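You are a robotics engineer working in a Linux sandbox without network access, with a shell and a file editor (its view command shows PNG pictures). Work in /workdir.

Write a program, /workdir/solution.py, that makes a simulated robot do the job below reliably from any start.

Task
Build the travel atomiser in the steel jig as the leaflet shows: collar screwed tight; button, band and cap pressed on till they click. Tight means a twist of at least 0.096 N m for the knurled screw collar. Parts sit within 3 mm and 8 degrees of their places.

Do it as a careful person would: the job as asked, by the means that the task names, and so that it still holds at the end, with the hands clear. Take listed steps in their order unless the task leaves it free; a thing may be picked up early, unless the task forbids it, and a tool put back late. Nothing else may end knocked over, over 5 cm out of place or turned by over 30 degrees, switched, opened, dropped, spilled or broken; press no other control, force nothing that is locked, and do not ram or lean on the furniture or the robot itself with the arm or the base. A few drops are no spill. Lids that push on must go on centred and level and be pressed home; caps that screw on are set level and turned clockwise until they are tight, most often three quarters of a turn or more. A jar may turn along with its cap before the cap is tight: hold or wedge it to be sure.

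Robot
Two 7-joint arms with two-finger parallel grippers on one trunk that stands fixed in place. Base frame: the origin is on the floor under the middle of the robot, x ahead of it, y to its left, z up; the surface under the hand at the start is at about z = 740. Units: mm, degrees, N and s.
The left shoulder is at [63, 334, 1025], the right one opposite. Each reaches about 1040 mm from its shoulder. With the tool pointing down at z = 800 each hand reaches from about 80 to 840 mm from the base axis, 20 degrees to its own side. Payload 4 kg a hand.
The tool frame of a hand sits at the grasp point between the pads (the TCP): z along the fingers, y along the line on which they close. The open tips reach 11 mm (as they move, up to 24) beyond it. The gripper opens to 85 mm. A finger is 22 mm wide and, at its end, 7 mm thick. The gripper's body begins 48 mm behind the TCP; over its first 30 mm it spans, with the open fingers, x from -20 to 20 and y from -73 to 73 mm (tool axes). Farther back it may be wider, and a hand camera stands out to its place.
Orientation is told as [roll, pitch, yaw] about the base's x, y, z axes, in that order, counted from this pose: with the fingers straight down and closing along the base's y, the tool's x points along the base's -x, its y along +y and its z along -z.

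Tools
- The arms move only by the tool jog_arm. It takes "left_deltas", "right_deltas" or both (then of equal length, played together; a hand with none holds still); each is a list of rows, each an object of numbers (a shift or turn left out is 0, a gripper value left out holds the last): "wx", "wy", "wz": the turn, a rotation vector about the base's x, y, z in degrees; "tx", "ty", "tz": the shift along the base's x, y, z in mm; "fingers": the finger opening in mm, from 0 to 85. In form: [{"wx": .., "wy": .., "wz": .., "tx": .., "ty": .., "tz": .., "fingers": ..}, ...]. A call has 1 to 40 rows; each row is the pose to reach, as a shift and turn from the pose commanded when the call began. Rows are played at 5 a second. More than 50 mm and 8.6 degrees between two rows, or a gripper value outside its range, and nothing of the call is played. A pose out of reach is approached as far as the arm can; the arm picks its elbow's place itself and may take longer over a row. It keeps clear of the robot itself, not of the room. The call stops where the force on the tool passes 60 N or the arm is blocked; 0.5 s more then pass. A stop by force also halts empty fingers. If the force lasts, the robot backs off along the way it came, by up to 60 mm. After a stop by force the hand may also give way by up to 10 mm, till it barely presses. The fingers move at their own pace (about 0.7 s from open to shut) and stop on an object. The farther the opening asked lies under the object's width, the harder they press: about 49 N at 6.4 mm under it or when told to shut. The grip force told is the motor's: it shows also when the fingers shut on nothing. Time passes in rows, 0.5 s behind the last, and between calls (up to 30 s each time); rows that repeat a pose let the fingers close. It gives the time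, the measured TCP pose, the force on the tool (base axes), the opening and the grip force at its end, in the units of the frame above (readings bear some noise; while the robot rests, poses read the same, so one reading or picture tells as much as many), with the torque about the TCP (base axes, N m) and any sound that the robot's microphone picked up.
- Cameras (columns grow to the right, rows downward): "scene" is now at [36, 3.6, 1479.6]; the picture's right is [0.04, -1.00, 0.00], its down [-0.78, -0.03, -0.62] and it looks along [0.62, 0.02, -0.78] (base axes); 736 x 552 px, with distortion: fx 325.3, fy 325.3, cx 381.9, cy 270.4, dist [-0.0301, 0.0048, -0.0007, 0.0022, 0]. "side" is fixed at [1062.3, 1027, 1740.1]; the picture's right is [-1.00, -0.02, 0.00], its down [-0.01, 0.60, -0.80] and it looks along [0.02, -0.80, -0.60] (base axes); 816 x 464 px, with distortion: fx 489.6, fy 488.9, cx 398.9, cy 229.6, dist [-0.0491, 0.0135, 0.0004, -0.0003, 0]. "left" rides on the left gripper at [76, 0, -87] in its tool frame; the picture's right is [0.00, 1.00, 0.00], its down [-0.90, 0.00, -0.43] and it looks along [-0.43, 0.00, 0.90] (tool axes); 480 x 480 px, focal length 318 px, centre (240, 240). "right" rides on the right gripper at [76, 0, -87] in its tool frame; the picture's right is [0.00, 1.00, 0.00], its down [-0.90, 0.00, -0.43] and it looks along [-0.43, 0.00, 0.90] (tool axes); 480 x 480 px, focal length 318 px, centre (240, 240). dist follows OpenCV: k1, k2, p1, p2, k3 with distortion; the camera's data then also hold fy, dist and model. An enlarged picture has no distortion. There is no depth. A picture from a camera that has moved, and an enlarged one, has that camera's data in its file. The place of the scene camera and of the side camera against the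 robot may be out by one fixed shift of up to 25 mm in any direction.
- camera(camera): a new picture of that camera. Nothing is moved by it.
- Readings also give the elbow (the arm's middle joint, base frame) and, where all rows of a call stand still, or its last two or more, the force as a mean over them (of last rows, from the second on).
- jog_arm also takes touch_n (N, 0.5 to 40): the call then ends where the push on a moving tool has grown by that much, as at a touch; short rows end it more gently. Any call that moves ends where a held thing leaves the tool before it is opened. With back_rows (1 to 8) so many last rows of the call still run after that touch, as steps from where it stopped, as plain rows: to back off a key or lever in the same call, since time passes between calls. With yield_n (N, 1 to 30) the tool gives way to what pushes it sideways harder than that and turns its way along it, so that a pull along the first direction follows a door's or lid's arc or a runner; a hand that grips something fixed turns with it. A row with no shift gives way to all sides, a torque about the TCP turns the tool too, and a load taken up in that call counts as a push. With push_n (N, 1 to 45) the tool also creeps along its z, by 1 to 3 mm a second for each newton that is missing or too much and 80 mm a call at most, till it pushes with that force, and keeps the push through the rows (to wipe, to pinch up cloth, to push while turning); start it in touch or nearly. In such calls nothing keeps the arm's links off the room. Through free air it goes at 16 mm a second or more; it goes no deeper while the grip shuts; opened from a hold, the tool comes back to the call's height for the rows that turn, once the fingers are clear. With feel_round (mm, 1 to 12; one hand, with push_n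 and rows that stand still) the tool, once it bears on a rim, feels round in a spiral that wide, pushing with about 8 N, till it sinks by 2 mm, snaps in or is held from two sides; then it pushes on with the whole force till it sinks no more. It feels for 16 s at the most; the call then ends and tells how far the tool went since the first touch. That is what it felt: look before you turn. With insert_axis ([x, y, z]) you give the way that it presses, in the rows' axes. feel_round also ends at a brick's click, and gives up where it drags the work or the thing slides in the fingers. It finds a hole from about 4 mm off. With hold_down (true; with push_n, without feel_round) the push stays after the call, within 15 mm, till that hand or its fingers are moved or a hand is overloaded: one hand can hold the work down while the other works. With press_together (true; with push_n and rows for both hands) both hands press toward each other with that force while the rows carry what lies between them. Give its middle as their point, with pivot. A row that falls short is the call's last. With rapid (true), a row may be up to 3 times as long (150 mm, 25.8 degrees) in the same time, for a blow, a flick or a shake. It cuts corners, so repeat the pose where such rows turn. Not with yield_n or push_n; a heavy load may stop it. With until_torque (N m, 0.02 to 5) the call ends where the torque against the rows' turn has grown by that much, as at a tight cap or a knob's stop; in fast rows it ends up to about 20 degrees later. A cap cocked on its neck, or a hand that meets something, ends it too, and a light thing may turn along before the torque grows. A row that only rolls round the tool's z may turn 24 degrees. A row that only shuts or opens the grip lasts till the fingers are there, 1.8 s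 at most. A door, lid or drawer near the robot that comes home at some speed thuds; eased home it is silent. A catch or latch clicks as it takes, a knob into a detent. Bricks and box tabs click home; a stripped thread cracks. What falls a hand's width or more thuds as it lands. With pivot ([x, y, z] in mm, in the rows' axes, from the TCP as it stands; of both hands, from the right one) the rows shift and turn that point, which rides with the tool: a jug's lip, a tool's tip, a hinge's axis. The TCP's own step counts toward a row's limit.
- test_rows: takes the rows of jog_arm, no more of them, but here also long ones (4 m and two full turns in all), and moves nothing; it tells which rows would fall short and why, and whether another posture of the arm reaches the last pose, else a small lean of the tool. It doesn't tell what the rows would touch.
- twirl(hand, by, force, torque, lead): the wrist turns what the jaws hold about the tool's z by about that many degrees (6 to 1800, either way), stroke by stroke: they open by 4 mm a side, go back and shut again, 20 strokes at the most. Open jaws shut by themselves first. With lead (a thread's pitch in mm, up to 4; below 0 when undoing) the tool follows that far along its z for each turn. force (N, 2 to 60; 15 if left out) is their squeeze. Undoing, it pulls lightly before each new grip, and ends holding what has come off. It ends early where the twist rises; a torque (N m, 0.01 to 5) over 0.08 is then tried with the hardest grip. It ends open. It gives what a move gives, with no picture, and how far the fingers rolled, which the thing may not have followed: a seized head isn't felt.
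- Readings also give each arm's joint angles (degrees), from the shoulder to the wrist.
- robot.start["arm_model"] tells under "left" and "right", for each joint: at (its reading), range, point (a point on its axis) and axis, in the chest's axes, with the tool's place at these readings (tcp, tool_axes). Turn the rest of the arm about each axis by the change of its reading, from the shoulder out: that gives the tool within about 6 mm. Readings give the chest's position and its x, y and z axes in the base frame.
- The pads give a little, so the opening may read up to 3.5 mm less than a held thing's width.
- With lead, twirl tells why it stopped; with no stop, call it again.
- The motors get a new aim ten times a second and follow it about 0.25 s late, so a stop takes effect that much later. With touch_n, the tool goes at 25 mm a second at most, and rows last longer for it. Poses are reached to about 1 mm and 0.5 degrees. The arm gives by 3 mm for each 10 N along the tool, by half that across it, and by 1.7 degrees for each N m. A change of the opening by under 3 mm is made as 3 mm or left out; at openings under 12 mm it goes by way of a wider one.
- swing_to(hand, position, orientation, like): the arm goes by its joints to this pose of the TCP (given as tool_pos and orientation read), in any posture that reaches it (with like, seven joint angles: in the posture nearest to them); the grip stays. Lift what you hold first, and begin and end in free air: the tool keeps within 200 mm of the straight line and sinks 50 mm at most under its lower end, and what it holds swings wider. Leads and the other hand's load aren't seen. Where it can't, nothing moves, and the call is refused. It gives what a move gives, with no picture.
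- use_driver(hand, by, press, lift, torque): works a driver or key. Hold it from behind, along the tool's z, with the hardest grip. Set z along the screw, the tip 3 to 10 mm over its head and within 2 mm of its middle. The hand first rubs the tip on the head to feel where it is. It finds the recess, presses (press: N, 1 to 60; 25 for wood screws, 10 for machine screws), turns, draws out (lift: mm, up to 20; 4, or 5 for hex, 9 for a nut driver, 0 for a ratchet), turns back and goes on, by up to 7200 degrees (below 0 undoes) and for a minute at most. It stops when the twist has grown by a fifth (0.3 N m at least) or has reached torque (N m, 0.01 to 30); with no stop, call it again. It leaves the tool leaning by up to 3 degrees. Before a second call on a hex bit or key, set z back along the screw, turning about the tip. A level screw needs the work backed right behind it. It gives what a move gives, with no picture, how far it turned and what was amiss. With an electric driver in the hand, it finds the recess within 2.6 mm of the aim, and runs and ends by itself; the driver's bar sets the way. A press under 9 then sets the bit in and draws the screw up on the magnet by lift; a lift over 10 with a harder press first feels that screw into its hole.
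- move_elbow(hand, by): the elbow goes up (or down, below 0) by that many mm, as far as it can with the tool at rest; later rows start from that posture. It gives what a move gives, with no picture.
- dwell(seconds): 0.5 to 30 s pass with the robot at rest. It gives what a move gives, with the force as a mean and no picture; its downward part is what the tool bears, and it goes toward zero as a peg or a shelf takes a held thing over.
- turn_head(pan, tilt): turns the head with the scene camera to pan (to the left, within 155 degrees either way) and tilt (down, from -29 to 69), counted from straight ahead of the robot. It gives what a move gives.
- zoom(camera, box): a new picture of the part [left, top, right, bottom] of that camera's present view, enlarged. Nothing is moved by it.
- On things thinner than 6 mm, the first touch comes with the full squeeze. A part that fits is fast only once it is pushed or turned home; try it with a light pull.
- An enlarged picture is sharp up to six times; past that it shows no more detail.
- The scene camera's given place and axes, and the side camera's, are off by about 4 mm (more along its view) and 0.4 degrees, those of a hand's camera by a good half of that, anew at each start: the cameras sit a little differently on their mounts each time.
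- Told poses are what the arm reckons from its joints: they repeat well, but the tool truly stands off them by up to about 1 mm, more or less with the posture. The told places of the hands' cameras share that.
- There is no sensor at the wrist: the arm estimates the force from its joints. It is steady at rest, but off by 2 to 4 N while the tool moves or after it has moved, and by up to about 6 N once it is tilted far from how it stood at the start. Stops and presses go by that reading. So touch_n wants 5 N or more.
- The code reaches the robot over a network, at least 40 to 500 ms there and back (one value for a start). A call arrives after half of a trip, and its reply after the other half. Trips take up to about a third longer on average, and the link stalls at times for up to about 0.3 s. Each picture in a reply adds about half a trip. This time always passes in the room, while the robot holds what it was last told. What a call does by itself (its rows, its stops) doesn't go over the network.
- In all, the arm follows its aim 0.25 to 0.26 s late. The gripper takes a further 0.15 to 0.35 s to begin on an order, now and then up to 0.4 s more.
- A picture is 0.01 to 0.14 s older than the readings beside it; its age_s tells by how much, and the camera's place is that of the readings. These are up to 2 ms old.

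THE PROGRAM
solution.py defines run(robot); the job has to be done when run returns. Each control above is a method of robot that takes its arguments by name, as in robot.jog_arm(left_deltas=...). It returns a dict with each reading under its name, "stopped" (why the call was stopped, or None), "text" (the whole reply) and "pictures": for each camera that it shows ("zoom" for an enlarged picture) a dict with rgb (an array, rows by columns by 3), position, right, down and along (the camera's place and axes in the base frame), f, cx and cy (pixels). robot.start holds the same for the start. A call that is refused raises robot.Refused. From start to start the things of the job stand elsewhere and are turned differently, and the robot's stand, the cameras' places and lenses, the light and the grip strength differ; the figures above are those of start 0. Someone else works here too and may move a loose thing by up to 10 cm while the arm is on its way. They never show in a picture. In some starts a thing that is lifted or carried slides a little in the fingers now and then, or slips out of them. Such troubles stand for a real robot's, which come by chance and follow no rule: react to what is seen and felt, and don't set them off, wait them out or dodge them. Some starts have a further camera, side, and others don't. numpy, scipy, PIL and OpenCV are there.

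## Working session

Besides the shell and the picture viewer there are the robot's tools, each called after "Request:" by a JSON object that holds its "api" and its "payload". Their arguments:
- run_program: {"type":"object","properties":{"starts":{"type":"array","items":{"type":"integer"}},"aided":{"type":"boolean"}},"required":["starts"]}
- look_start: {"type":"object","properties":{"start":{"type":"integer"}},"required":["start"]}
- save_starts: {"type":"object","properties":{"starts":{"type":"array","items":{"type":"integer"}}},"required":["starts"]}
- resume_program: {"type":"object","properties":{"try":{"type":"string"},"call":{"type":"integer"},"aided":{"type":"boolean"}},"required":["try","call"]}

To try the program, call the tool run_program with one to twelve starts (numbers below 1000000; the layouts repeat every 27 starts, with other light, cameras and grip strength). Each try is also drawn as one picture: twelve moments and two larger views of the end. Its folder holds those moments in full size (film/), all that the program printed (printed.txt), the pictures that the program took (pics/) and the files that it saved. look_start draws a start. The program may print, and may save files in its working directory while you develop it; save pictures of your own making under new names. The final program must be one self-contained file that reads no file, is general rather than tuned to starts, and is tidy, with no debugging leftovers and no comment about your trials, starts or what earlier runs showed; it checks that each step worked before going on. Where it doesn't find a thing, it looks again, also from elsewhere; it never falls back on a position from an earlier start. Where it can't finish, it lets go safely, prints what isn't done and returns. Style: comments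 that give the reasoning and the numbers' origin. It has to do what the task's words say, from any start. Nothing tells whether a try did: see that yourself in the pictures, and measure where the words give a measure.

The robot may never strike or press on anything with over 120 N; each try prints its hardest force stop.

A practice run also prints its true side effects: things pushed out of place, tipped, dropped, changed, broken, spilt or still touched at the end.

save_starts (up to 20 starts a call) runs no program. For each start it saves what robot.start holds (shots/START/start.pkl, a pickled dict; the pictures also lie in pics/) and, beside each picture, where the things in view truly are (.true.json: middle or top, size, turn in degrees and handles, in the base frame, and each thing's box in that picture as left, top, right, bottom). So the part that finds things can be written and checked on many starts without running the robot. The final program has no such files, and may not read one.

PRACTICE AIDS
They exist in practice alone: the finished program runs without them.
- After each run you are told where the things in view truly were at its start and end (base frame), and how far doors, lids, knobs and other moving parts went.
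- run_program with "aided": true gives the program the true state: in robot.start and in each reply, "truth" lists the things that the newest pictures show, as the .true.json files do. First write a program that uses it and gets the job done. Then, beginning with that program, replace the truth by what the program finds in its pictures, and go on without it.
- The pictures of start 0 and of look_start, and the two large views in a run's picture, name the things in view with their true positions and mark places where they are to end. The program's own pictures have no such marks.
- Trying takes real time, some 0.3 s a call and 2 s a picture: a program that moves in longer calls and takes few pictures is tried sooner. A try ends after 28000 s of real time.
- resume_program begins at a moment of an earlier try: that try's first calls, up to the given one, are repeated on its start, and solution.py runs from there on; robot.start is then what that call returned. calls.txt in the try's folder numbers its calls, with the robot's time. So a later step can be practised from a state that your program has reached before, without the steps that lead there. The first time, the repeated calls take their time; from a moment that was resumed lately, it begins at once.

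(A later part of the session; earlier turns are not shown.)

```bash
cd /workdir; cat src/d_views.py src/e_bench.py
```

```text
# ---------------------------------------------------------------------------------------------
# Pictures, and matching shapes to their edges
# ---------------------------------------------------------------------------------------------

Fit = namedtuple("Fit", "pose share in_sight")
BINS = 8    # edge directions are told apart in steps of 180 / BINS degrees


class View:
    """A hand camera's picture. What the hand covers is left out, unless `with_hand` is set."""

    def __init__(self, picture, arm, with_hand=False):
        # The camera's place is reckoned from the tool's, since that is what the arm is steered by.
        # The place that comes with the picture differs from it by up to 2 mm.
        self.tool, self.told = arm.pose, arm.pose @ HAND_CAMERA
        self.arm, self.width, self.with_hand = arm, arm.width, with_hand
        self.f, self.rgb = picture["f"], np.ascontiguousarray(picture["rgb"])
        self.centre = np.array([picture["cx"], picture["cy"]]) - 0.5    # pixel middles are whole numbers
        self.size = np.array(self.rgb.shape[1::-1])
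        # Edges are judged against the brightness round them, so that they count as much in the
        # shade as in the light. The 25 that is added keeps the grain of dark faces down.
        self.light = cv2.GaussianBlur(self.rgb.astype(np.float32) + 25, (0, 0), 0.8)
        self.painted, self.spread = {}, {}

    @property
    def pose(self):
        return self.told @ self.arm.mount

    @property
    def eye(self):
        return self.pose[:3, 3]

    def pixel(self, points):
        q = place(inv(self.pose), points)
        return self.centre + self.f * q[..., :2] / np.maximum(q[..., 2:], 1.0)

    def scale(self, point):
        """Pixels to a mm at this point."""
        return self.f / max(place(inv(self.pose), point)[2], 1.0)

    def whole(self, pixels):
        """Rows and columns of the nearest pixels."""
        p = np.clip(pixels + 0.5, 0, self.size - 1).astype(int)
        return p[..., 1], p[..., 0]

    def shows(self, points):
        return self.free[self.whole(self.pixel(points))]

    def sample(self, image, pixels):
        """An image of this view's size, read at a two-dimensional array of pixel positions."""
        return cv2.remap(image, pixels.astype(np.float32), None, cv2.INTER_LINEAR, borderMode=cv2.BORDER_REPLICATE)

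    @cached_property
    def free(self):
        """The pixels that count: not those of the hand, nor of the picture's rim."""
        free = np.zeros(self.size[::-1], np.uint8)
        free[2:-2, 2:-2] = 1
        if not self.with_hand:
            for side in (-1, 1):
                finger = grid([-12, 12], side * (self.width / 2 + np.array([-0.7, 13])), tip(self.width) + np.array([0, -48]))
                cv2.fillConvexPoly(free, cv2.convexHull(self.pixel(place(self.tool, finger)).astype(np.int32)), 0)
            balls = hand_balls(self.width)[PAD_BALLS:]
            for ball in balls[(balls[:, 2] > -70) & (balls[:, 3] > 7)]:
                p = place(self.tool, ball[:3])
                cv2.circle(free, tuple(map(int, self.pixel(p))), int(1.2 * ball[3] * self.scale(p)), 0, -1)
        return free > 0

    @cached_property
    def edges(self):
        """Thin edges, from 0 to 1 by their strength, in one layer for each direction."""
        gx, gy = (cv2.Sobel(np.log(self.light), cv2.CV_32F, *order, scale=1 / 8) for order in ((1, 0), (0, 1)))
        xx, xy, yy = (cv2.GaussianBlur(p.mean(2), (0, 0), 0.6) for p in (gx * gx, gx * gy, gy * gy))
        power, across = np.hypot(xx - yy, 2 * xy), np.arctan2(2 * xy, xx - yy) / 2
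        here = np.indices(power.shape)[::-1].transpose(1, 2, 0)
        step = np.stack([np.cos(across), np.sin(across)], -1)
        crest = (power >= self.sample(power, here + step)) & (power >= self.sample(power, here - step))
        # Half strength at 2.5 % a pixel: the wood's grain stays under that, the glass lies over it.
        strength = crest * power ** 2 / (power ** 2 + 0.025 ** 4)
        off = [abs(wrap(across * BINS / np.pi - b, BINS)) for b in range(BINS)]
        return np.array([strength * np.clip(2 - 1.6 * o, 0, 1) for o in off], np.float32)

    def near(self, colour, pixels=2):
        """The pixels that close to one of this colour; with no colour, all."""
        if colour not in self.painted:
            self.painted[colour] = (colour(self.light - 25) if colour else np.ones(self.size[::-1])).astype(np.uint8)
        return cv2.dilate(self.painted[colour], np.ones((2 * pixels + 1,) * 2, np.uint8))

    def evidence(self, slack, colour):
        """For each direction and pixel: what speaks for an edge within `slack` pixels, or against one."""
        slack = int(np.clip(round(slack), 1, 14))
        if (slack, colour) not in self.spread:
            layers = []
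            for edge in self.edges * self.near(colour):
                layer = edge
                for d in range(1, slack + 1):
                    edge = cv2.dilate(edge, cv2.getStructuringElement((cv2.MORPH_RECT, cv2.MORPH_CROSS)[d % 2], (3, 3)))
                    layer = np.maximum(layer, edge * (1 - (d / (slack + 1)) ** 1.5))
                # Where edges crowd, as on the leaflet, finding one says less.
                layers.append(layer - 0.2 - 0.5 * cv2.blur(layer, (8 * slack + 9,) * 2))
            self.spread[slack, colour] = (np.array(layers) * 100).astype(np.int8)
        return self.spread[slack, colour] * self.free

    def draw(self, shape, poses):
        """For each pose, the shape's edge points in sight: pixels, direction layers and weights."""
        M = (inv(self.pose) @ poses).astype(np.float32)
        R, middle = M[:, :3, :3], place(M, shape.middle[None])
        order, weights = shape.aspects
        side = (-(middle @ R)[:, 0] @ shape.SIDES.T).argmax(1)
        q = place(M, shape.points[order[side]].astype(np.float32))
        way = shape.ways[order[side]].astype(np.float32) @ R.transpose(0, 2, 1)
        flat = q[..., :2] / np.maximum(q[..., 2:], 1.0)
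        along = way[..., :2] - flat * way[..., 2:]
        layer = np.round(np.arctan2(along[..., 0], -along[..., 1]) * (BINS / np.pi)).astype(int) % BINS
        return self.centre + self.f * flat, layer, weights[side]


def look(arm, middle=None, radius=0.0, with_hand=False):
    """A new picture of the hand's camera, enlarged to the given ball if there is one."""
    if middle is None:
        picture = arm.robot.camera(camera=arm.side)["pictures"][arm.side]
    else:
        x, y, depth = place(inv(arm.pose @ HAND_CAMERA @ arm.mount), middle)
        half = np.clip(HAND_F * radius / max(depth, 1), HAND_SIZE / 12, HAND_SIZE / 2)     # sharp up to six times
        pixel = np.clip(HAND_SIZE / 2 + HAND_F * np.array([x, y]) / max(depth, 1), half, HAND_SIZE - half)
        picture = arm.robot.zoom(camera=arm.side, box=[*map(float, pixel - half), *map(float, pixel + half)])["pictures"]["zoom"]
    return View(picture, arm, with_hand)


def support(shape, poses, views, slack):
    """How well the pictures bear out each pose: mm of edge found within `slack` mm, less mm missed."""
    total = np.zeros(len(poses))
    for view in views:
        pixels, layer, weights = view.draw(shape, poses)
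        evidence = view.evidence(slack * view.scale(place(poses[0], shape.middle)), shape.colour)
        total += (evidence[(layer, *view.whole(pixels))] * weights).sum(1) / 100
    return total


def sweep(shape, poses, shifts, views, slack):
    """The support of every pose under every shift.

    Over a few cm a shift only moves the shape's picture, so each pose is drawn once, and all
    the sums make one product of a sparse matrix with a dense one.
    """
    total = np.zeros((len(poses), len(shifts)), np.float32)
    middle = place(poses, shape.middle[None]).mean((0, 1))
    for view in views:
        pixels, layer, weights = view.draw(shape, poses)
        moved = np.round(view.pixel(middle + shifts) - view.pixel(middle)).astype(int)
        rim = abs(moved).max() + 1
        evidence = view.evidence(slack * view.scale(middle), shape.colour)
        evidence = np.pad(evidence, ((0, 0), (2 * rim,) * 2, (2 * rim,) * 2))
        at = (np.clip(pixels + 0.5, -rim, view.size + rim - 1) + 2 * rim).astype(int)
        cells, which = np.unique(np.ravel_multi_index((layer, at[..., 1], at[..., 0]), evidence.shape), return_inverse=True)
        rows = np.arange(len(poses) + 1) * weights.shape[1]
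        drawn = sparse.csr_matrix((weights.astype(np.float32).ravel() / 100, which.ravel(), rows), (len(poses), len(cells)))
        total += drawn @ evidence.ravel()[cells[:, None] + moved @ [1, evidence.shape[2]]].astype(np.float32)
    return total


def nudged(poses, steps, pivot, axes=np.eye(3)):
    """Poses shifted by steps[:3] and turned by steps[3:], along the given axes, about a point of their own."""
    at = place(poses, pivot[None])[..., 0, :]
    R = turn(steps[..., 3:] @ axes.T) @ poses[..., :3, :3]
    return frame(R, at + steps[..., :3] @ axes.T - R @ pivot)


def climb(shape, poses, views, play, slacks, axes=np.eye(3), penalty=None):
    """Moves each pose uphill in support, by random steps of about `play` that shrink with the slack."""
    chance = np.random.default_rng(0)
    for slack in slacks:
        for size in np.geomspace(1, 0.35, 5) * slack / slacks[0]:
            steps = chance.normal(size=(len(poses), 32, 6)) * (chance.random((len(poses), 32, 6)) < 0.6) * play * size
            steps[:, 0] = 0
            tried = nudged(poses[:, None], steps, shape.middle, axes)
            flat = tried.reshape(-1, 4, 4)
            score = (support(shape, flat, views, slack) - (penalty(flat) if penalty else 0)).reshape(len(poses), -1)
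            poses = tried[np.arange(len(poses)), score.argmax(1)]
    order = np.argsort(-score.max(1))
    return poses[order], score.max(1)[order]


class Sighting:
    """A shape's edge points in one view, each paired with the nearest edge across it."""

    def __init__(self, view, shape, pose, slack, others=()):
        points = place(pose, shape.points)
        keep = shape.in_sight(place(inv(pose), view.eye))
        pixels = view.pixel(points)
        keep &= view.shows(points)
        for solid, at in others:
            keep[keep] = ~solid.hides(place(inv(at), points[keep]), place(inv(at), view.eye))
        self.view, self.points, pixels = view, shape.points[keep], pixels[keep]
        self.scale = view.scale(place(pose, shape.middle))
        ways = shape.ways[keep] @ pose[:3, :3].T
        along = unit(view.pixel(points[keep] + 0.1 * ways) - pixels)
        self.normals = along[:, ::-1] * [1, -1]
        self.lengths = shape.weights[keep] * norm(np.cross(ways, unit(view.eye - points[keep])), axis=1)
        self.found, self.strengths = pixels, np.zeros(len(pixels))
        if keep.any():
            self.pair(along, max(slack * self.scale, 0.8), view.near(shape.colour))

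    def pair(self, along, slack, allowed):
        across = np.arange(-round(5 * slack) - 3, round(5 * slack) + 4) / 2
        lines = self.found[:, None] + across[:, None] * self.normals[:, None]
        profile = np.mean([self.view.sample(self.view.light, lines + d * along[:, None]) for d in (-2, -1, 0, 1, 2)], 0)
        slope = np.sqrt(((profile[:, 2:] - profile[:, :-2]) ** 2).mean(2))
        before, here, after, across = slope[:, :-2], slope[:, 1:-1], slope[:, 2:], across[2:-2]
        contrast = here / profile[:, 2:-2].mean(2)
        strength = (here > before) * (here >= after) * contrast ** 4 / (contrast ** 4 + 0.02 ** 4)
        strength *= allowed[self.view.whole(lines[:, 2:-2])]
        best = np.arange(len(here)), (strength * np.exp(-0.5 * (across / slack) ** 2)).argmax(1)
        crest = (before[best] - after[best]) / np.minimum(before[best] - 2 * here[best] + after[best], -1e-9) / 4
        self.found = self.found + (across[best[1]] + np.clip(crest, -0.25, 0.25))[:, None] * self.normals
        self.strengths = strength[best]

    def misses(self, pose):
        """How far, in mm, the edges found lie from those of the shape at this pose."""
        return ((self.view.pixel(place(pose, self.points)) - self.found) * self.normals).sum(1) / self.scale

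    def borne_out(self, pose):
        """mm of edge found within half a mm (or a pixel) of its place, and mm of edge in sight."""
        near = abs(self.misses(pose)) < max(0.5, 1 / self.scale)
        return np.array([(self.lengths * self.strengths * near).sum(), self.lengths.sum()])


def least_misses(misses, weights, doubt, x, slack):
    """A robust Gauss-Newton step on the numbers x, each of which is expected within its doubt of 0."""
    r = misses(x)
    J = np.stack([misses(x + step) - r for step in 0.01 * np.eye(len(x))], 1) / 0.01
    step, prior = np.zeros(len(x)), 1 / np.maximum(doubt, 1e-3) ** 2
    for _ in range(6):
        w = weights / (1 + ((r + J @ step) / (0.5 * slack)) ** 2)
        step = -np.linalg.solve(J.T @ (J * w[:, None]) + np.diag(prior), J.T @ (w * r) + prior * x)
    return x + step


def fit(shape, pose, views, doubt, slacks=(1.5, 1.0, 0.7, 0.5, 0.4), axes=np.eye(3), **sight):
    """The pose near the given one that fits the edges best, the share of its edges in sight
    that bear it out, and their length. `doubt` is how far off the given pose may be: in three
    shifts and three turns, along the given axes. Against that, each mm of edge weighs as one
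    reading that is good to a mm."""
    def at(x):
        return nudged(pose, x, shape.middle, axes)

    x = np.zeros(6)
    for slack in slacks:
        seen = [Sighting(view, shape, at(x), slack, **sight) for view in views]
        weights = np.concatenate([s.lengths * s.strengths for s in seen])
        x = least_misses(lambda x: np.concatenate([s.misses(at(x)) for s in seen]), weights, np.array(doubt), x, slack)
    found, in_sight = np.sum([s.borne_out(at(x)) for s in seen], 0)
    return Fit(at(x), found / max(in_sight, 30.0), in_sight)


def best_fit(part, pose, steps, views, doubt, axes=np.eye(3), others=()):
    """The best fit of a part, starting from the pose and from the likeliest of the given steps away from it."""
    tried = nudged(pose, steps, part.solid.middle, axes)
    likely = tried[np.argsort(-support(part.sketch, tried, views, 1.8))[:8]]
    likely = climb(part.sketch, likely, views, 0.6 * np.array(doubt), (1.8, 1.0), axes)[0][:3]
    fits = [fit(part.solid, guess, views, doubt, axes=axes, others=others) for guess in [pose, *likely]]
    ends = np.outer([part.solid.foot, part.solid.top], Z)
    # Between near equals the one nearer to the given pose is the likelier.
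    return max(fits, key=lambda seen: seen.share + 0.1 / (1 + ((place(seen.pose, ends) - place(pose, ends)) ** 2).sum() / 18))


# ---------------------------------------------------------------------------------------------
# Finding the board, the leaflet and the parts
# ---------------------------------------------------------------------------------------------

TABLE = 740.0       # as told; the pictures have the last word


def scan(shape, poses, centres, shifts, views, slack, keep):
    """The best of the given poses round each centre, each under its best shift, and their support."""
    found, scores = [], []
    for centre in centres:
        drawn = shift(centre) @ poses
        score = sweep(shape, drawn, shifts, [view for view in views if view.shows(centre)], slack)
        best = np.argsort(-score.max(1))[:keep]
        found.append(shift(shifts[score[best].argmax(1)]) @ drawn[best])
        scores.append(score[best].max(1))
    order = np.argsort(-np.concatenate(scores))
    return np.concatenate(found)[order], np.concatenate(scores)[order]


def find_board(views):
    """The board's pose, from the jig's square and the board's outline round it."""
    centres = grid(np.arange(360, 961, 80), np.arange(-400, 401, 80), [TABLE + BOARD_THICK])
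    shifts = grid(np.arange(-40, 40, 5), np.arange(-40, 40, 5), [0])
    jigs, _ = scan(JIG_SKETCH, spin(np.arange(0, 90, 6)), centres, shifts, views, 5.0, keep=1)
    jigs, _ = climb(JIG_SKETCH, jigs[:4], views, [3, 3, 3, 0, 0, 2], (5.0, 4.0))
    boards = (jigs[:, None] @ spin([0, 90, 180, 270]) @ inv(JIG_ON_BOARD)).reshape(-1, 4, 4)
    boards, scores = climb(BOARD, boards, views, [3, 3, 3, 0, 0, 1.5], (7.0, 5.0))
    return boards[0], scores[0]


def find_pads(view):
    """Sets the camera's place on its hand by the open pads, and returns their edges if they show."""
    shifts = grid(np.arange(-7, 7.1, 1.0), np.arange(-7, 7.1, 1.0), np.arange(-10, 10.1, 1.5))
    tried = view.tool @ shift(shifts)
    pads, share, _ = fit(PADS, tried[support(PADS, tried, [view], 1.2).argmax()], [view], [5, 5, 5, 0, 0, 0], (0.8, 0.5, 0.3))
    if share < 0.7:
        return None
    seen = Sighting(view, PADS, pads, 0.3)
    view.arm.mount = inv(view.told) @ view.tool @ inv(pads) @ view.pose
    return seen


def calibrate(board, views, pads):
    """Finds how each hand camera really sits on its mount, and returns the board's true pose.

    The board is first fitted in every picture alone. The mounts and the one board pose that
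    explain all these edges, and those of the pads, are then solved for.
    """
    seen = []
    for view in views:
        alone, _ = climb(BOARD, board[None], [view], [2, 2, 2, 0.3, 0.3, 0.4], (5.0, 3.0, 1.5))
        alone, share, _ = fit(BOARD, alone[0], [view], [9, 9, 9, 1, 1, 1])
        if share > 0.4:
            seen.append(Sighting(view, BOARD, alone, 0.5))
    level = frame(turn(heading(board) * Z), (*board[:2, 3], TABLE + BOARD_THICK))

    def misses(x):
        for sighting, mount in zip(pads, x[6:].reshape(-1, 6)):
            sighting.view.arm.mount = frame(turn(mount[3:]), mount[:3])
        return np.concatenate([sighting.misses(nudged(level, x[:6], np.zeros(3))) for sighting in seen]
                              + [sighting.misses(sighting.view.tool) for sighting in pads])

    # A picture's edges share the arm's own error, about 0.4 mm, and count as four readings.
    # The pads' edges are free of it.
    weights = np.concatenate([4 * s.lengths * s.strengths / (s.lengths @ s.strengths) / error ** 2
                              for group, error in ((seen, 0.4), (pads, 0.05)) for s in group])
    doubt = np.array([50, 50, 4, 0.05, 0.05, 5] + [3, 3, 5, 0.3, 0.3, 0.3] * len(pads))
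    x = np.zeros(len(doubt))
    for slack in (20, 5, 2, 2):
        x = least_misses(misses, weights, doubt, x, slack)
    misses(x)
    return nudged(level, x[:6], np.zeros(3))


def find_leaflet(board, views):
    """The leaflet's pose: it stands on the table, near a long side of the board and facing it."""
    x, y, yaw, side = grid(np.arange(-280, -109, 8), np.arange(-200, 201, 10), np.arange(-24, 25, 2), [0, 180]).T
    tried = board @ spin(side) @ frame(turn(np.outer(yaw, Z)), np.stack([x, y, np.full_like(x, -BOARD_THICK)], 1))
    scores = np.concatenate([support(LEAFLET, chunk, views, 8.0) for chunk in np.array_split(tried, 20)])
    poses, scores = climb(LEAFLET, tried[np.argsort(-scores)[:20]], views, [5, 6, 0, 0, 0, 1], (8.0, 5.0, 3.0, 2.0))
    return poses[0], scores[0]


class Bench:
    """Where everything is, as far as it has been seen."""

    def __init__(self, board, leaflet):
        self.board, self.leaflet = board, leaflet
        self.loose = {}     # the poses of the parts that lie about
        self.built = {}     # those of the parts in the jig, in the jig's frame
        self.mistaken = []  # parts and poses that a close look did not bear out

    @property
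    def jig(self):
        return self.board @ JIG_ON_BOARD

    @property
    def stack_top(self):
        """The height of the unfinished atomiser over the jig's foot."""
        return max([JIG.top] + [at[2, 3] + part.solid.top for part, at in self.built.items()])

    def pose_of(self, part):
        return self.jig @ self.built[part] if part in self.built else self.loose.get(part)

    def forget(self, part):
        self.loose.pop(part, None)
        self.built.pop(part, None)

    def note(self, part, pose):
        """Records where a part is. It counts as in the jig if it sits upright on its guide,
        whether it is home there or not."""
        self.forget(part)
        if len(self.built) == PARTS.index(part):
            at = inv(self.jig) @ (pose @ part.upside_down if part.either_way_up and pose[2, 2] < 0 else pose)
            guide, guide_pose = self.guide_of(part)
            engaged = place(inv(self.jig) @ guide_pose, guide.top * Z)[2] - at[2, 3]
            if angle(at[:3, 2], Z) < 8 and norm(place(at, part.solid.middle)[:2]) < 5 and engaged > 1.2:
                self.built[part] = at
                return
        self.loose[part] = pose

    def guide_of(self, part):
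        """The solid that the part must be centred on, and its pose."""
        return (part.guide.solid, self.jig @ self.built[part.guide]) if part.guide else (JIG, self.jig)

    def resting_pose(self, part, like):
        """The part on its guide and not yet pressed or screwed home, turned as nearly `like` a pose as fits."""
        at = self.guide_of(part)[1]
        yaw = heading(like) + (wrap(heading(at) - heading(like), 90) if part.solid.square else 0)
        return frame(turn(yaw * Z), (*at[:2, 3], self.jig[2, 3] + part.seat + part.proud))

    def fixtures(self, but=None):
        return ([(JIG, self.jig)] + [(post, self.board @ at) for post, at, _ in POSTS.values()]
                + [(part.solid, self.jig @ at) for part, at in self.built.items() if part is not but])

    def things(self, but=None):
        return self.fixtures(but) + [(part.solid, at) for part, at in self.loose.items() if part is not but]

    def ground(self, points):
        """The height of the table, the board or the jig under each point."""
        on_board = (abs(place(inv(self.board), points)[..., :2]) < BOARD_HALF).all(-1)
        on_jig = (abs(place(inv(self.jig), points)[..., :2]) < JIG.half).all(-1)
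        return self.board[2, 3] + BOARD_THICK * (on_board - 1.0) + JIG.top * on_jig

    def to_leaflet(self, points):
        q = place(inv(self.leaflet), points)
        return np.maximum((q - LEAFLET_FOOT) @ LEAFLET_OUT,
                          box_distance(q, (-LEAFLET_DEEP, -LEAFLET_HALF, -50), (0, LEAFLET_HALF, LEAFLET_HIGH)))

    def clearance(self, points, things, radii=0.0):
        """The gap between balls and the table, board, leaflet or given things; exact up to 40 mm."""
        q = place(inv(self.board), points)
        gap = np.min([q[..., 2] + BOARD_THICK, box_distance(q, (*-BOARD_HALF, -50), (*BOARD_HALF, 0)),
                      self.to_leaflet(points)], 0)
        for solid, at in things:
            offset = points - place(at, solid.middle)
            near = np.einsum("...i,...i", offset, offset) < (solid.radius + radii + 40) ** 2
            gap[near] = np.minimum(gap[near], solid.distance(place(inv(at), points[near])))
        return gap - radii

    def unrest(self, part, poses):
        """How far each pose floats over what could bear it, or is sunk into it."""
        return abs(self.clearance(place(poses, part.sketch.hull), self.fixtures()).min(-1))

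    def busy_places(self, views, known, colour):
        """Places on the ground, 40 mm apart, round which the pictures show edges of no known thing."""
        points = place(self.board, grid(np.arange(-315, 320, 10), np.arange(-475, 480, 10), [0]))
        points[:, 2] = self.ground(points) + 12
        bodies = [place(at, solid.hull) for solid, at in known]
        bodies.append(place(self.leaflet, np.vstack([LEAFLET.points, LEAFLET.points * [1, 1, 0]])))
        rims = [place(self.board, CORNERS * [*BOARD_HALF, 0] - down * Z) for down in (0, BOARD_THICK)]
        busy, seen = np.zeros((2, len(points)))
        for view in views:
            unknown = view.free.astype(np.uint8)
            covers = [cv2.convexHull(view.pixel(body).astype(np.int32)) for body in bodies]
            for cover in covers:
                cv2.fillConvexPoly(unknown, cover, 0)
            shown = unknown[view.whole(view.pixel(points))]
            cv2.polylines(unknown, covers + [view.pixel(rim).astype(np.int32) for rim in rims], True, 0, 6)
            # The length of edge in a window of 36 mm, in window widths: even the button gives more than 1.
            window = int(36 * view.scale(self.board[:3, 3])) | 1
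            edge = cv2.blur(view.edges.max(0) ** 2 * unknown * view.near(colour), (window, window)) * window
            busy += shown * np.minimum(edge[view.whole(view.pixel(points))], 0.6)
            seen += shown
        busy = (busy / np.maximum(seen, 2) > 0.4) & (self.to_leaflet(points) > 3)
        cells = np.unique(np.floor(points[busy, :2] / 40), axis=0)
        return np.c_[(cells + 0.5) * 40, np.zeros(len(cells))]


@cache
def attitudes(part, level):
    """Poses of a part on the ground at the origin: the level ones, or all, about 14 degrees apart."""
    shape = part.sketch
    axes = np.vstack([[Z, -Z], turn(np.outer(np.arange(0, 360, 8), Z)) @ X]) if level else sphere(200)
    if part.either_way_up:
        axes = axes[axes @ [1e-3, 1e-4, 1] > 0]
    poses = []
    for axis in axes:
        side = unit(np.cross(Z, axis)) if abs(axis[2]) < 1 else Y
        rolls = np.arange(0, 90, 9 if level else 15) if shape.square and axis[2] != 0 else [0]
        poses += list(frame(np.stack([np.cross(side, axis), side, axis], 1)) @ spin(rolls))
    poses = np.array(poses)
    middles, lowest = place(poses, shape.middle[None])[:, 0], place(poses, shape.hull)[..., 2].min(1)
    return shift(-np.c_[middles[:, :2], lowest]) @ poses


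def overlap(part, pose, other, other_pose):
    def pokes(a, A, b, B):
        return b.solid.encloses(place(inv(B) @ A, np.vstack([a.sketch.hull, a.solid.middle]))).any()

    return pokes(part, pose, other, other_pose) or pokes(other, other_pose, part, pose)


def search(bench, part, places, views, level):
    """Some distinct poses round the given places in which the part may rest."""
    around = grid([-40, 0, 40], [-40, 0, 40], [0])
    centres = [p * [1, 1, 0] + z * Z for p in places for z in np.unique(bench.ground(p + around))]
    if len(bench.built) >= PARTS.index(part) and any(norm((p - bench.jig[:3, 3])[:2]) < 30 for p in places):
        centres += [place(bench.jig, z * Z) for z in np.arange(part.seat, bench.stack_top + 3, 5)]   # stuck half way
    if not centres:
        return []
    shifts = grid(np.arange(-20, 20, 3), np.arange(-20, 20, 3), [0])
    poses, _ = scan(part.sketch, attitudes(part, level), np.array(centres), shifts, views, 3.0, keep=3)
    poses = poses[bench.unrest(part, poses) < 6][:24]
    if not len(poses):
        return []

    def floating(poses):
        return 15 * np.maximum(bench.unrest(part, poses) - 1.5, 0) ** 2

    distinct = []
    for pose in climb(part.sketch, poses, views, [1.5, 1.5, 1.5, 4, 4, 4], (3.0, 2.0, 1.2), penalty=floating)[0]:
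        if sum(overlap(part, pose, part, other) for other in distinct) < 2:
            distinct.append(pose)
    return distinct[:8]


def has_its_colour(part, pose, views):
    """Whether the part's colour fills its outline, in a third of the pictures at least."""
    points = place(pose, 0.7 * part.sketch.hull + 0.3 * part.solid.middle)
    filled = [view.near(part.solid.colour, 0)[view.whole(view.pixel(points))].mean()
              for view in views if view.shows(points).any()]
    return bool(filled) and np.percentile(filled, 67) > 0.6


def share_out(options):
    """Gives each part one of its (share, pose) options, or none, so that no two are in one place."""
    drafts = [(0.0, {})]
    for part, choices in options.items():
        drafts += [(worth + share - FAINT, {**chosen, part: (share, pose)})
                   for worth, chosen in drafts for share, pose in choices
                   if share > FAINT and not any(overlap(part, pose, other, at) for other, (_, at) in chosen.items())]
        drafts = sorted(drafts, key=lambda draft: -draft[0])[:25]
    return drafts[0][1]


# A part's true pose has 0.55 to 1 of its edges borne out. A chance match seldom has over 0.6, and
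# the part itself in a wrong pose up to 0.75.
FAINT, PLAIN, SURE = 0.42, 0.64, 0.8


def find_parts(bench, views):
    """Finds the parts that are not in the jig. First come the places where they were or belong,
    then level poses all over the bench, and last, for those still in doubt, all poses."""
    def rated(part, poses, bonus=0.0):
        fits = [fit(part.solid, pose, views, [3, 3, 3, 6, 6, 6], others=bench.fixtures()) for pose in poses]
        return [(share + bonus, pose) for pose, share, _ in fits if has_its_colour(part, pose, views) and not any(
            part is wrong and norm(place(pose, part.solid.middle) - place(at, part.solid.middle)) < 6
            for wrong, at in bench.mistaken)]

    options = {}
    for part in PARTS[len(bench.built):]:
        expected = [bench.loose[part]] if part in bench.loose else []
        if part in POSTS:
            expected.append(bench.board @ POSTS[part][1] @ shift(POSTS[part][2] * Z))
        options[part] = rated(part, expected, bonus=0.1)
    for level in (True, False):
        plain = {part: pose for part, (share, pose) in share_out(options).items() if share > PLAIN}
        known = bench.fixtures() + [(part.solid, pose) for part, pose in plain.items()]
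        busy = cache(partial(bench.busy_places, views, known))
        for part in options:
            if part not in plain:
                places = [*busy(part.solid.colour), *place(bench.jig, grid([-40, 0, 40], [-40, 0, 40], [0]))]
                options[part] += rated(part, search(bench, part, places, views, level))
    bench.loose = {part: pose for part, (_, pose) in share_out(options).items()}
    return options  #D
```

```bash
cd /workdir; cat src/f_plan.py
```

```text
# ---------------------------------------------------------------------------------------------
# Planning: grasps, viewpoints and the ways between them. Costs have no unit; 1 is a nuisance.
# ---------------------------------------------------------------------------------------------

PLAY = 3.0      # between each open pad and the part; the last look places a part to about 1 mm
STROKE = 105    # degrees; a tool that leans to reach the collar cannot go much farther round it
HANDLING = 2.5  # the cost of setting a part down on the way and taking it up again
HOPELESS = 15.0     # that of a pose from which no way on is known
PITCHES = np.array([0, 4, 8, 12, 16, 22, 30, 40, 50, 60, 70, 80, 90, 120, 135])

# A grasp is the tool's pose in the part's frame; the start and the goal are the part's poses.
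Plan = namedtuple("Plan", "cost arm width grasp start goal", defaults=[None] * 5)


def under_pads(part, grasps):
    """Points of the part's wall, and which of them the pads cover. A round wall touches on a line."""
    across = np.arange(1 - part.width / 2, part.width / 2, 2) if part.solid.square else [0]
    wall = grid(across, [0], np.arange(part.wall[0] + 0.25, part.wall[1], 0.5))
    x, _, z = np.moveaxis(place(inv(grasps), wall), -1, 0)
    return wall, (abs(x) < PAD_HALF - 0.5) & (z < tip(part.width) - 0.3) & (z > tip(part.width) - PAD_LONG + 3)


def pitch_of(grasps):
    return np.degrees(np.arctan2(grasps[..., 0, 2], -grasps[..., 2, 2])).round()


@cache
def side_grasps(part):
    """The grasps of a part by its wall, the cheapest first: the jaws' width, the grasps, their costs.

    The jaws close across the part's axis. The fingers come from its top or pitch away from
    there, so that a part that lies can be stood up; beyond 90 degrees they can only turn it over.
    """
    low, high = part.wall
    heights = np.union1d(np.linspace(low + 1, high - 1, int(np.clip((high - low) / 2, 4, 12))), [max(high - 4.5, low + 1)])
    aside, pitch, height, depth = grid([0, -3.5, 3.5, -7, 7, -9, 9], np.union1d(PITCHES, -PITCHES), heights,
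                                       [0.8, 3, 6, 10, 15, 21]).T
    axes = DOWN @ turn(np.outer(pitch, Y))
    offsets = np.stack([aside, 0 * aside, depth - tip(part.width)], 1)
    poses = frame(axes, np.outer(height, Z) + (axes @ offsets[..., None])[..., 0])
    cell = min((high - low) / 20 + 0.5, 2)
    _, distinct = np.unique(np.c_[pitch, np.round(poses[:, :3, 3] / cell)], axis=0, return_index=True)
    poses, pitch, aside = poses[distinct], pitch[distinct], aside[distinct]

    # How much of the wall the pads cover, 16 mm of its length being plenty.
    wall, covered = under_pads(part, poses)
    cover = np.minimum(covered.sum(1) / (2 * min(high - low, 16) * (10 if part.solid.square else 1)), 1)
    lever = norm(covered @ wall / np.maximum(covered.sum(1), 1)[:, None] - part.solid.middle, axis=1)

    # The pads must stay 1.5 mm from a step in the wall, and the rest of the hand off the part.
    balls = hand_balls(part.width)
    gap = np.min([part.solid.distance(place(poses, balls[:, :3]) + dz * Z) for dz in (-1.5, 1.5)], 0) - balls[:, 3]

    # Seen from straight over its top, a part shows little of how it is tilted in the fingers.
    end_on = angle(place(poses, HAND_CAMERA[None, :3, 3])[:, 0] - part.solid.middle, Z) < 15
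    cost = (pitch / 50) ** 2 + 4 * (1 - cover) ** 2 + (lever / 60) ** 2 + (aside / 7) ** 2 + 0.4 * end_on
    order = [i for i in np.argsort(cost) if gap[i].min() > -0.3 and cover[i] > 0.33]
    return part.width, poses[order], cost[order]


def best_of_each_pitch(grasps, costs, count):
    """The indices of the cheapest possible grasps at each pitch."""
    order = np.argsort(costs)[:np.isfinite(costs).sum()]
    return [i for pitch in np.union1d(PITCHES, -PITCHES) for i in order[pitch_of(grasps[order]) == pitch][:count]]


def end_grasps(part):
    """Grasps of a part by its two ends, which can only serve to lay it down elsewhere."""
    length = part.solid.top
    roll, flip, depth = grid(np.arange(0, 90, 15) if part.solid.square else [0], [-90, 90], [0.7, 1.3]).T
    axes = turn(np.outer(roll, Z)) @ turn(np.outer(flip, X))
    poses = frame(axes, part.solid.middle - (tip(length) - depth * part.solid.half)[:, None] * axes[:, :, 2])
    return length, poses, np.full(len(poses), 4.0)


def lift_for(part):
    """A lift that takes the fingers clear over the part, or the part out of its post."""
    return float(np.clip(part.solid.top + 20, 30, 65))


def jaws(width, squeeze):
    """The hand's balls at both ends of its stroke: shut on a part, and round it with play."""
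    return np.vstack([hand_balls(width - squeeze / 2)[:PAD_BALLS], hand_balls(width + 2 * PLAY)])


def loaded_hand(arm):
    """The balls of the hand as it is now, with what it holds."""
    if not arm.part:
        return hand_balls(arm.width)
    hull = place(arm.part_pose, arm.part.sketch.hull)
    return np.vstack([hand_balls(arm.width), np.c_[hull, np.zeros(len(hull))]])


def gaps(bench, arm, tools, balls, things):
    """The least gap round the hand and forearm at each tool pose.

    Balls far behind the finger tips must keep up to 10 mm more, as they swing wider.
    """
    forearm = arm.posture(tools)[1]
    wrist = tools[:, :3, 3] - WRIST * tools[:, :3, 2]
    points = np.concatenate([place(tools, balls[:, :3]), wrist[:, None] - forearm[:, None] * np.c_[[70, 140, 210]]], 1)
    radii = np.r_[balls[:, 3] + np.clip(-balls[:, 2] / 15, 0, 10), [60, 60, 60]]
    return bench.clearance(points, things, radii).min(1)


def way_out(tools):
    """The direction, nearest to straight up, in which the open pads slide off what they hold."""
    closing = tools[..., :3, 1]
    return unit(Z - closing * closing[..., 2:])


def reach_costs(bench, arm, tools, balls, lift, things):
    """The cost of bringing the hand to each tool pose from `lift` mm above, and back."""
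    out = way_out(tools)
    cost = np.maximum(arm.strain(tools), arm.strain(shift(lift * out) @ tools))
    cost[(tools[..., 2, 2] > 0.1) | (out[..., 2] < 0.7)] = np.inf
    for height, wanted in ((0, 7), (lift, 15), (0.15 * lift, 7), (0.35 * lift, 7), (0.65 * lift, 7)):
        open_ = np.isfinite(cost)
        if open_.any():
            gap = gaps(bench, arm, shift(height * out[open_]) @ tools[open_], balls, things)
            cost[open_] += np.where(gap > 0.6, 0.5 * np.maximum(1 - gap / wanted, 0) ** 2, np.inf)
    return cost


def headroom(bench, part):
    """How far over its resting place in the jig a part clears what is built, by 8 mm."""
    return bench.stack_top + 8 - part.seat - part.proud


def lift_in_jig(bench, part):
    return max(headroom(bench, part) + 10, lift_for(part))


def free_spots(bench, part):
    """Up to four places on the board, well apart, with room round them and in easy reach."""
    room = place(bench.board, grid(np.arange(-75, 76, 15), np.arange(-180, 181, 20), [0]))
    gap = np.min([norm((room - place(at, solid.middle))[:, :2], axis=1) - solid.radius
                  for solid, at in bench.things(but=part)], 0) - part.solid.radius
    worth = np.minimum(gap, 45) - 0.1 * abs(room[:, 0] - 640) - 0.03 * abs(room[:, 1])
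    spots = []
    for i in np.argsort(-worth):
        if gap[i] > 5 and len(spots) < 4 and all(norm(room[i] - spot) > 70 for spot in spots):
            spots.append(room[i])
    return np.reshape(spots, (-1, 1, 3))


def prospects(bench, arms, part, lying, standing):
    """For each lying pose of a part, the cost of going on from there: into the jig, or onto its foot."""
    width, grasps, costs = side_grasps(part)
    balls, things = jaws(width, part.squeeze), bench.things(but=part)
    depth = -np.sign(-pitch_of(grasps))[:, None] * place(grasps, balls[:, :3])[..., 0] + balls[:, 3]
    off_ground = (depth.max(1) < part.solid.half - 1) & (abs(pitch_of(grasps)) <= 90)
    grasps, costs = grasps[off_ground], costs[off_ground]
    seats = bench.jig @ shift((part.seat + part.proud) * Z) @ spin([0, 90, 180, 270])
    best = np.full(len(lying), HOPELESS)
    for arm in arms:
        onward = reach_costs(bench, arm, seats @ grasps[:, None], balls, lift_in_jig(bench, part), things).min(1)
        if len(standing):
            stood = reach_costs(bench, arm, standing @ grasps[:, None], balls, lift_for(part), things).min(1)
            onward = np.minimum(onward, stood + HANDLING + 1)
        for i in best_of_each_pitch(grasps, costs + onward, 3):
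            tools = lying[:, None] @ spin([0, 180]) @ grasps[i]
            best = np.minimum(best, costs[i] + onward[i] + reach_costs(bench, arm, tools, balls, lift_for(part), things).min(1))
    return best


def set_down_poses(bench, arms, part):
    """Poses on the board for the part, standing or lying, and the cost of going on from each."""
    spots, level = shift(free_spots(bench, part)), attitudes(part, True)
    standing = spots @ spin(np.arange(0, 360 * (part is not PUMP), 30))
    lying = (spots @ level[level[:, 2, 2] == 0][::3]).reshape(-1, 4, 4)
    costs = np.repeat(prospects(bench, arms, part, lying, standing[:2, ::3].reshape(-1, 4, 4)), 4)
    lying = (lying[:, None] @ spin([0, 90, 180, 270])).reshape(-1, 4, 4)
    standing = standing.reshape(-1, 4, 4)
    return np.vstack([standing, lying]), HANDLING + np.r_[np.ones(len(standing)), costs]


def best_move(bench, arms, part, kind, goals, extra, lift):
    """The cheapest way to bring a part to one of the goals, by a grasp of the given kind."""
    width, grasps, costs = kind
    starts, things, balls = bench.loose[part] @ part.twins, bench.things(but=part), jaws(width, part.squeeze)
    best = Plan(np.inf)
    for batch, arm in product(np.array_split(np.arange(len(costs)), len(costs) // 50 + 1), arms):
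        if costs[batch[0]] + extra.min() < best.cost:
            taking = costs[batch, None] + reach_costs(bench, arm, starts @ grasps[batch, None], balls, lift_for(part), things)
            for i in np.argsort(taking.min(1))[:max(1200 // len(goals), 3)]:
                if taking[i].min() + extra.min() < best.cost:
                    total = taking[i].min() + extra + reach_costs(bench, arm, goals @ grasps[batch[i]], balls, lift, things)
                    if total.min() < best.cost:
                        best = Plan(total.min(), arm, width, grasps[batch[i]], starts[taking[i].argmin()], goals[total.argmin()])
    return best


def plan_into_jig(bench, arms, part):
    goals = bench.jig @ shift((part.seat + part.proud) * Z) @ part.spins
    return best_move(bench, arms, part, side_grasps(part), goals, np.zeros(1), lift_in_jig(bench, part))


def plan_aside(bench, arms, part):
    """The best way to move a part to a free place. If the fingers would meet the board before
    the part does, as when a small one is turned over, it is let fall the last few mm."""
    goals, extra = set_down_poses(bench, arms, part)
    kinds = [side_grasps(part)]
    if part.solid.top + 2 * PLAY < WIDE_OPEN and part is not PUMP:
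        kinds.append(end_grasps(part))
    for fall in (0, 5, 10) if len(goals) else ():
        best = min((best_move(bench, arms, part, kind, shift(fall * Z) @ goals, extra, lift_for(part)) for kind in kinds),
                   key=lambda plan: plan.cost)
        if np.isfinite(best.cost):
            return best
    return Plan(np.inf)


def plan_press(bench, arms, part):
    """The best way to press on a part's top with the finger tips: shut on a closed top, or
    else on both sides of its ring. The tool leans where the arm would not reach otherwise."""
    opening = {CASE: 24.0, SLEEVE: 31.5, BAND: 31.5}.get(part, 0.0)     # the last two clear the case by 1 mm a side
    leans = PITCHES[PITCHES <= 30]
    leans = np.union1d(leans, -leans)
    axes = DOWN @ turn(np.outer(leans, Y))
    # A tip is flat for 7 mm on either side; a leaning one bears on the lower end of that flat.
    bearing = np.outer(7 * np.sign(-axes[:, 2, 0].round(6)), X) + tip(opening) * Z
    grasps = frame(axes, part.solid.top * Z - (axes @ bearing[..., None])[..., 0])
    at, plans = bench.jig @ bench.built[part], []
    spins = spin(np.arange(0, 360, 90 if opening else 15))
    for arm in arms:
        tools = at @ spins[:, None] @ grasps
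        cost = reach_costs(bench, arm, shift(3 * Z) @ tools, hand_balls(opening), headroom(bench, part) + 25,
                           bench.things(but=part)) + (leans / 20) ** 2
        best = np.unravel_index(cost.argmin(), cost.shape)
        plans.append(Plan(cost[best], arm, opening, inv(at) @ tools[best]))
    return min(plans, key=lambda plan: plan.cost)


def plan_stroke(bench, arms):
    """The best grasp of the collar from which the hand can turn it clockwise by a whole stroke."""
    width, grasps, costs = side_grasps(COLLAR)
    over_foot = place(grasps, hand_balls(width)[:PAD_BALLS, :3])[..., 2].min(1) > 1
    few = best_of_each_pitch(grasps, np.where(over_foot, costs, np.inf), 4)
    grasps, costs, plans = grasps[few], costs[few], []
    at = bench.jig @ shift([*bench.built[COLLAR][:2, 3], COLLAR.seat])
    for arm in arms:
        each = np.max([reach_costs(bench, arm, shift(up * Z) @ at @ COLLAR.spins @ grasps[:, None], jaws(width, COLLAR.squeeze),
                                   lift_for(COLLAR), bench.things(but=COLLAR)) for up in (0, COLLAR.proud)], 0)
        cost = np.max([np.roll(each, k, 1) for k in range(STROKE // 15 + 1)], 0) + costs[:, None]
        grasp, start = np.unravel_index(cost.argmin(), cost.shape)
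        plans.append(Plan(cost[grasp, start], arm, width, grasps[grasp], COLLAR.spins[start]))
    return min(plans, key=lambda plan: plan.cost)


def sight(tool, opening, points, things):
    """The share of the points that the hand's camera would see from this tool pose."""
    camera = tool @ HAND_CAMERA
    rays = place(inv(camera), points)
    seen = (abs(rays[:, :2]) < 0.9 * HAND_SIZE / 2 / HAND_F * rays[:, 2:]).all(1)
    balls = hand_balls(opening)
    balls = balls[balls[:, 2] > -70]
    passing = norm(np.cross(unit(rays)[:, None], place(inv(HAND_CAMERA), balls[:, :3])), axis=-1)
    seen &= (passing > balls[:, 3] + 3).all(1)
    for solid, at in things:
        seen &= ~solid.hides(place(inv(at), points), place(inv(at), camera[:3, 3]))
    return seen.mean()


def viewpoint(bench, arm, points, toward, distance, but=None):
    """A tool pose from which the camera sees the points well, as nearly from `toward` as can be."""
    target = points.mean(0)
    sides = Wires.SIDES[(Wires.SIDES[:, 2] > 0.5) & (angle(Wires.SIDES, toward) < 40)]
    sides, azimuths = np.repeat(sides, 12, 0), np.tile(np.arange(0, 360, 30), len(sides))
    tools = looking(target + distance * sides, target, azimuths)
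    turning = abs(arm.posture(tools)[3] - arm.posture(arm.aim)[3]) + angle(tools[:, :3, 2], arm.aim[:3, 2])
    cost = arm.strain(tools) + (angle(sides, toward) / 12) ** 2 + turning / 200 + (angle(tools[:, :3, 2], -Z) / 45) ** 2
    cost[gaps(bench, arm, tools, hand_balls(WIDE_OPEN), bench.things()) < 20] = np.inf
    best = np.argsort(cost)[:min(np.isfinite(cost).sum(), 40)]
    if not len(best):
        raise Trouble(f"the {arm.side} hand finds no place to look from")
    return tools[min(best, key=lambda i: cost[i] - 10 * sight(tools[i], WIDE_OPEN, points, bench.things(but)))]


def lookout(bench, arm, tool):
    """A tool pose near the given one from which the camera sees past the held part to its guide."""
    guide, at = bench.guide_of(arm.part)
    rim = place(at, guide.hull[guide.hull[:, 2] > guide.top - 12])
    aside = np.vstack([np.zeros(3)] + [far * spin(np.arange(0, 360, 30))[:, :3, 0] for far in (25, 40, 55)])
    tools = shift(aside) @ tool
    cost = 0.1 * arm.strain(tools) + norm(aside, axis=1) / 200
    cost[gaps(bench, arm, tools, loaded_hand(arm), bench.things(but=arm.part)) < 5] = np.inf
    cost -= [sight(T, arm.width, rim, [(arm.part.solid, T @ arm.part_pose)]) for T in tools]
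    return tools[cost.argmin()]


def routes(bench, arm, goal):
    """Clear ways to a tool pose, the best first: straight, or up, across at some height and down."""
    balls, things = loaded_hand(arm), bench.things(but=arm.part)
    ends = np.array([arm.aim, goal])
    tightest = min(gaps(bench, arm, ends, balls, things).min() - 2, 15)
    limit = max(REACH - 8, *norm(arm.posture(ends)[0], axis=1))

    found = []
    for height in bench.board[2, 3] + np.array([0, 130, 170, 210, 250, 300, 350, 410]):
        up, over = (shift(max(height - T[2, 3], 0) * Z) @ T for T in ends)
        # The arm lags by a row and would cut the corners, were they not repeated.
        rising = line(arm.aim, up, 150) + [up] if up[2, 3] > arm.aim[2, 3] else []
        sinking = [over] + line(over, goal, 150) if over[2, 3] > goal[2, 3] else []
        across = arm.across(up, over)
        path = arm.within_reach(rising + across + sinking, limit)
        fine = np.array([T for a, b in zip([arm.aim] + path, path) for T in line(a, b, 60)])
        gap = gaps(bench, arm, fine, balls, things)
        steps = norm(np.diff([T[:3, 3] for T in [arm.aim] + path], axis=0), axis=1)
        if gap.min() > tightest and steps.max() < 49 and np.isfinite(arm.strain(fine[3:])).all():
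            found.append((len(path) + (np.maximum(30 - gap, 0) / 10).sum(), path))
    return [path for _, path in sorted(found, key=lambda route: route[0])]
```

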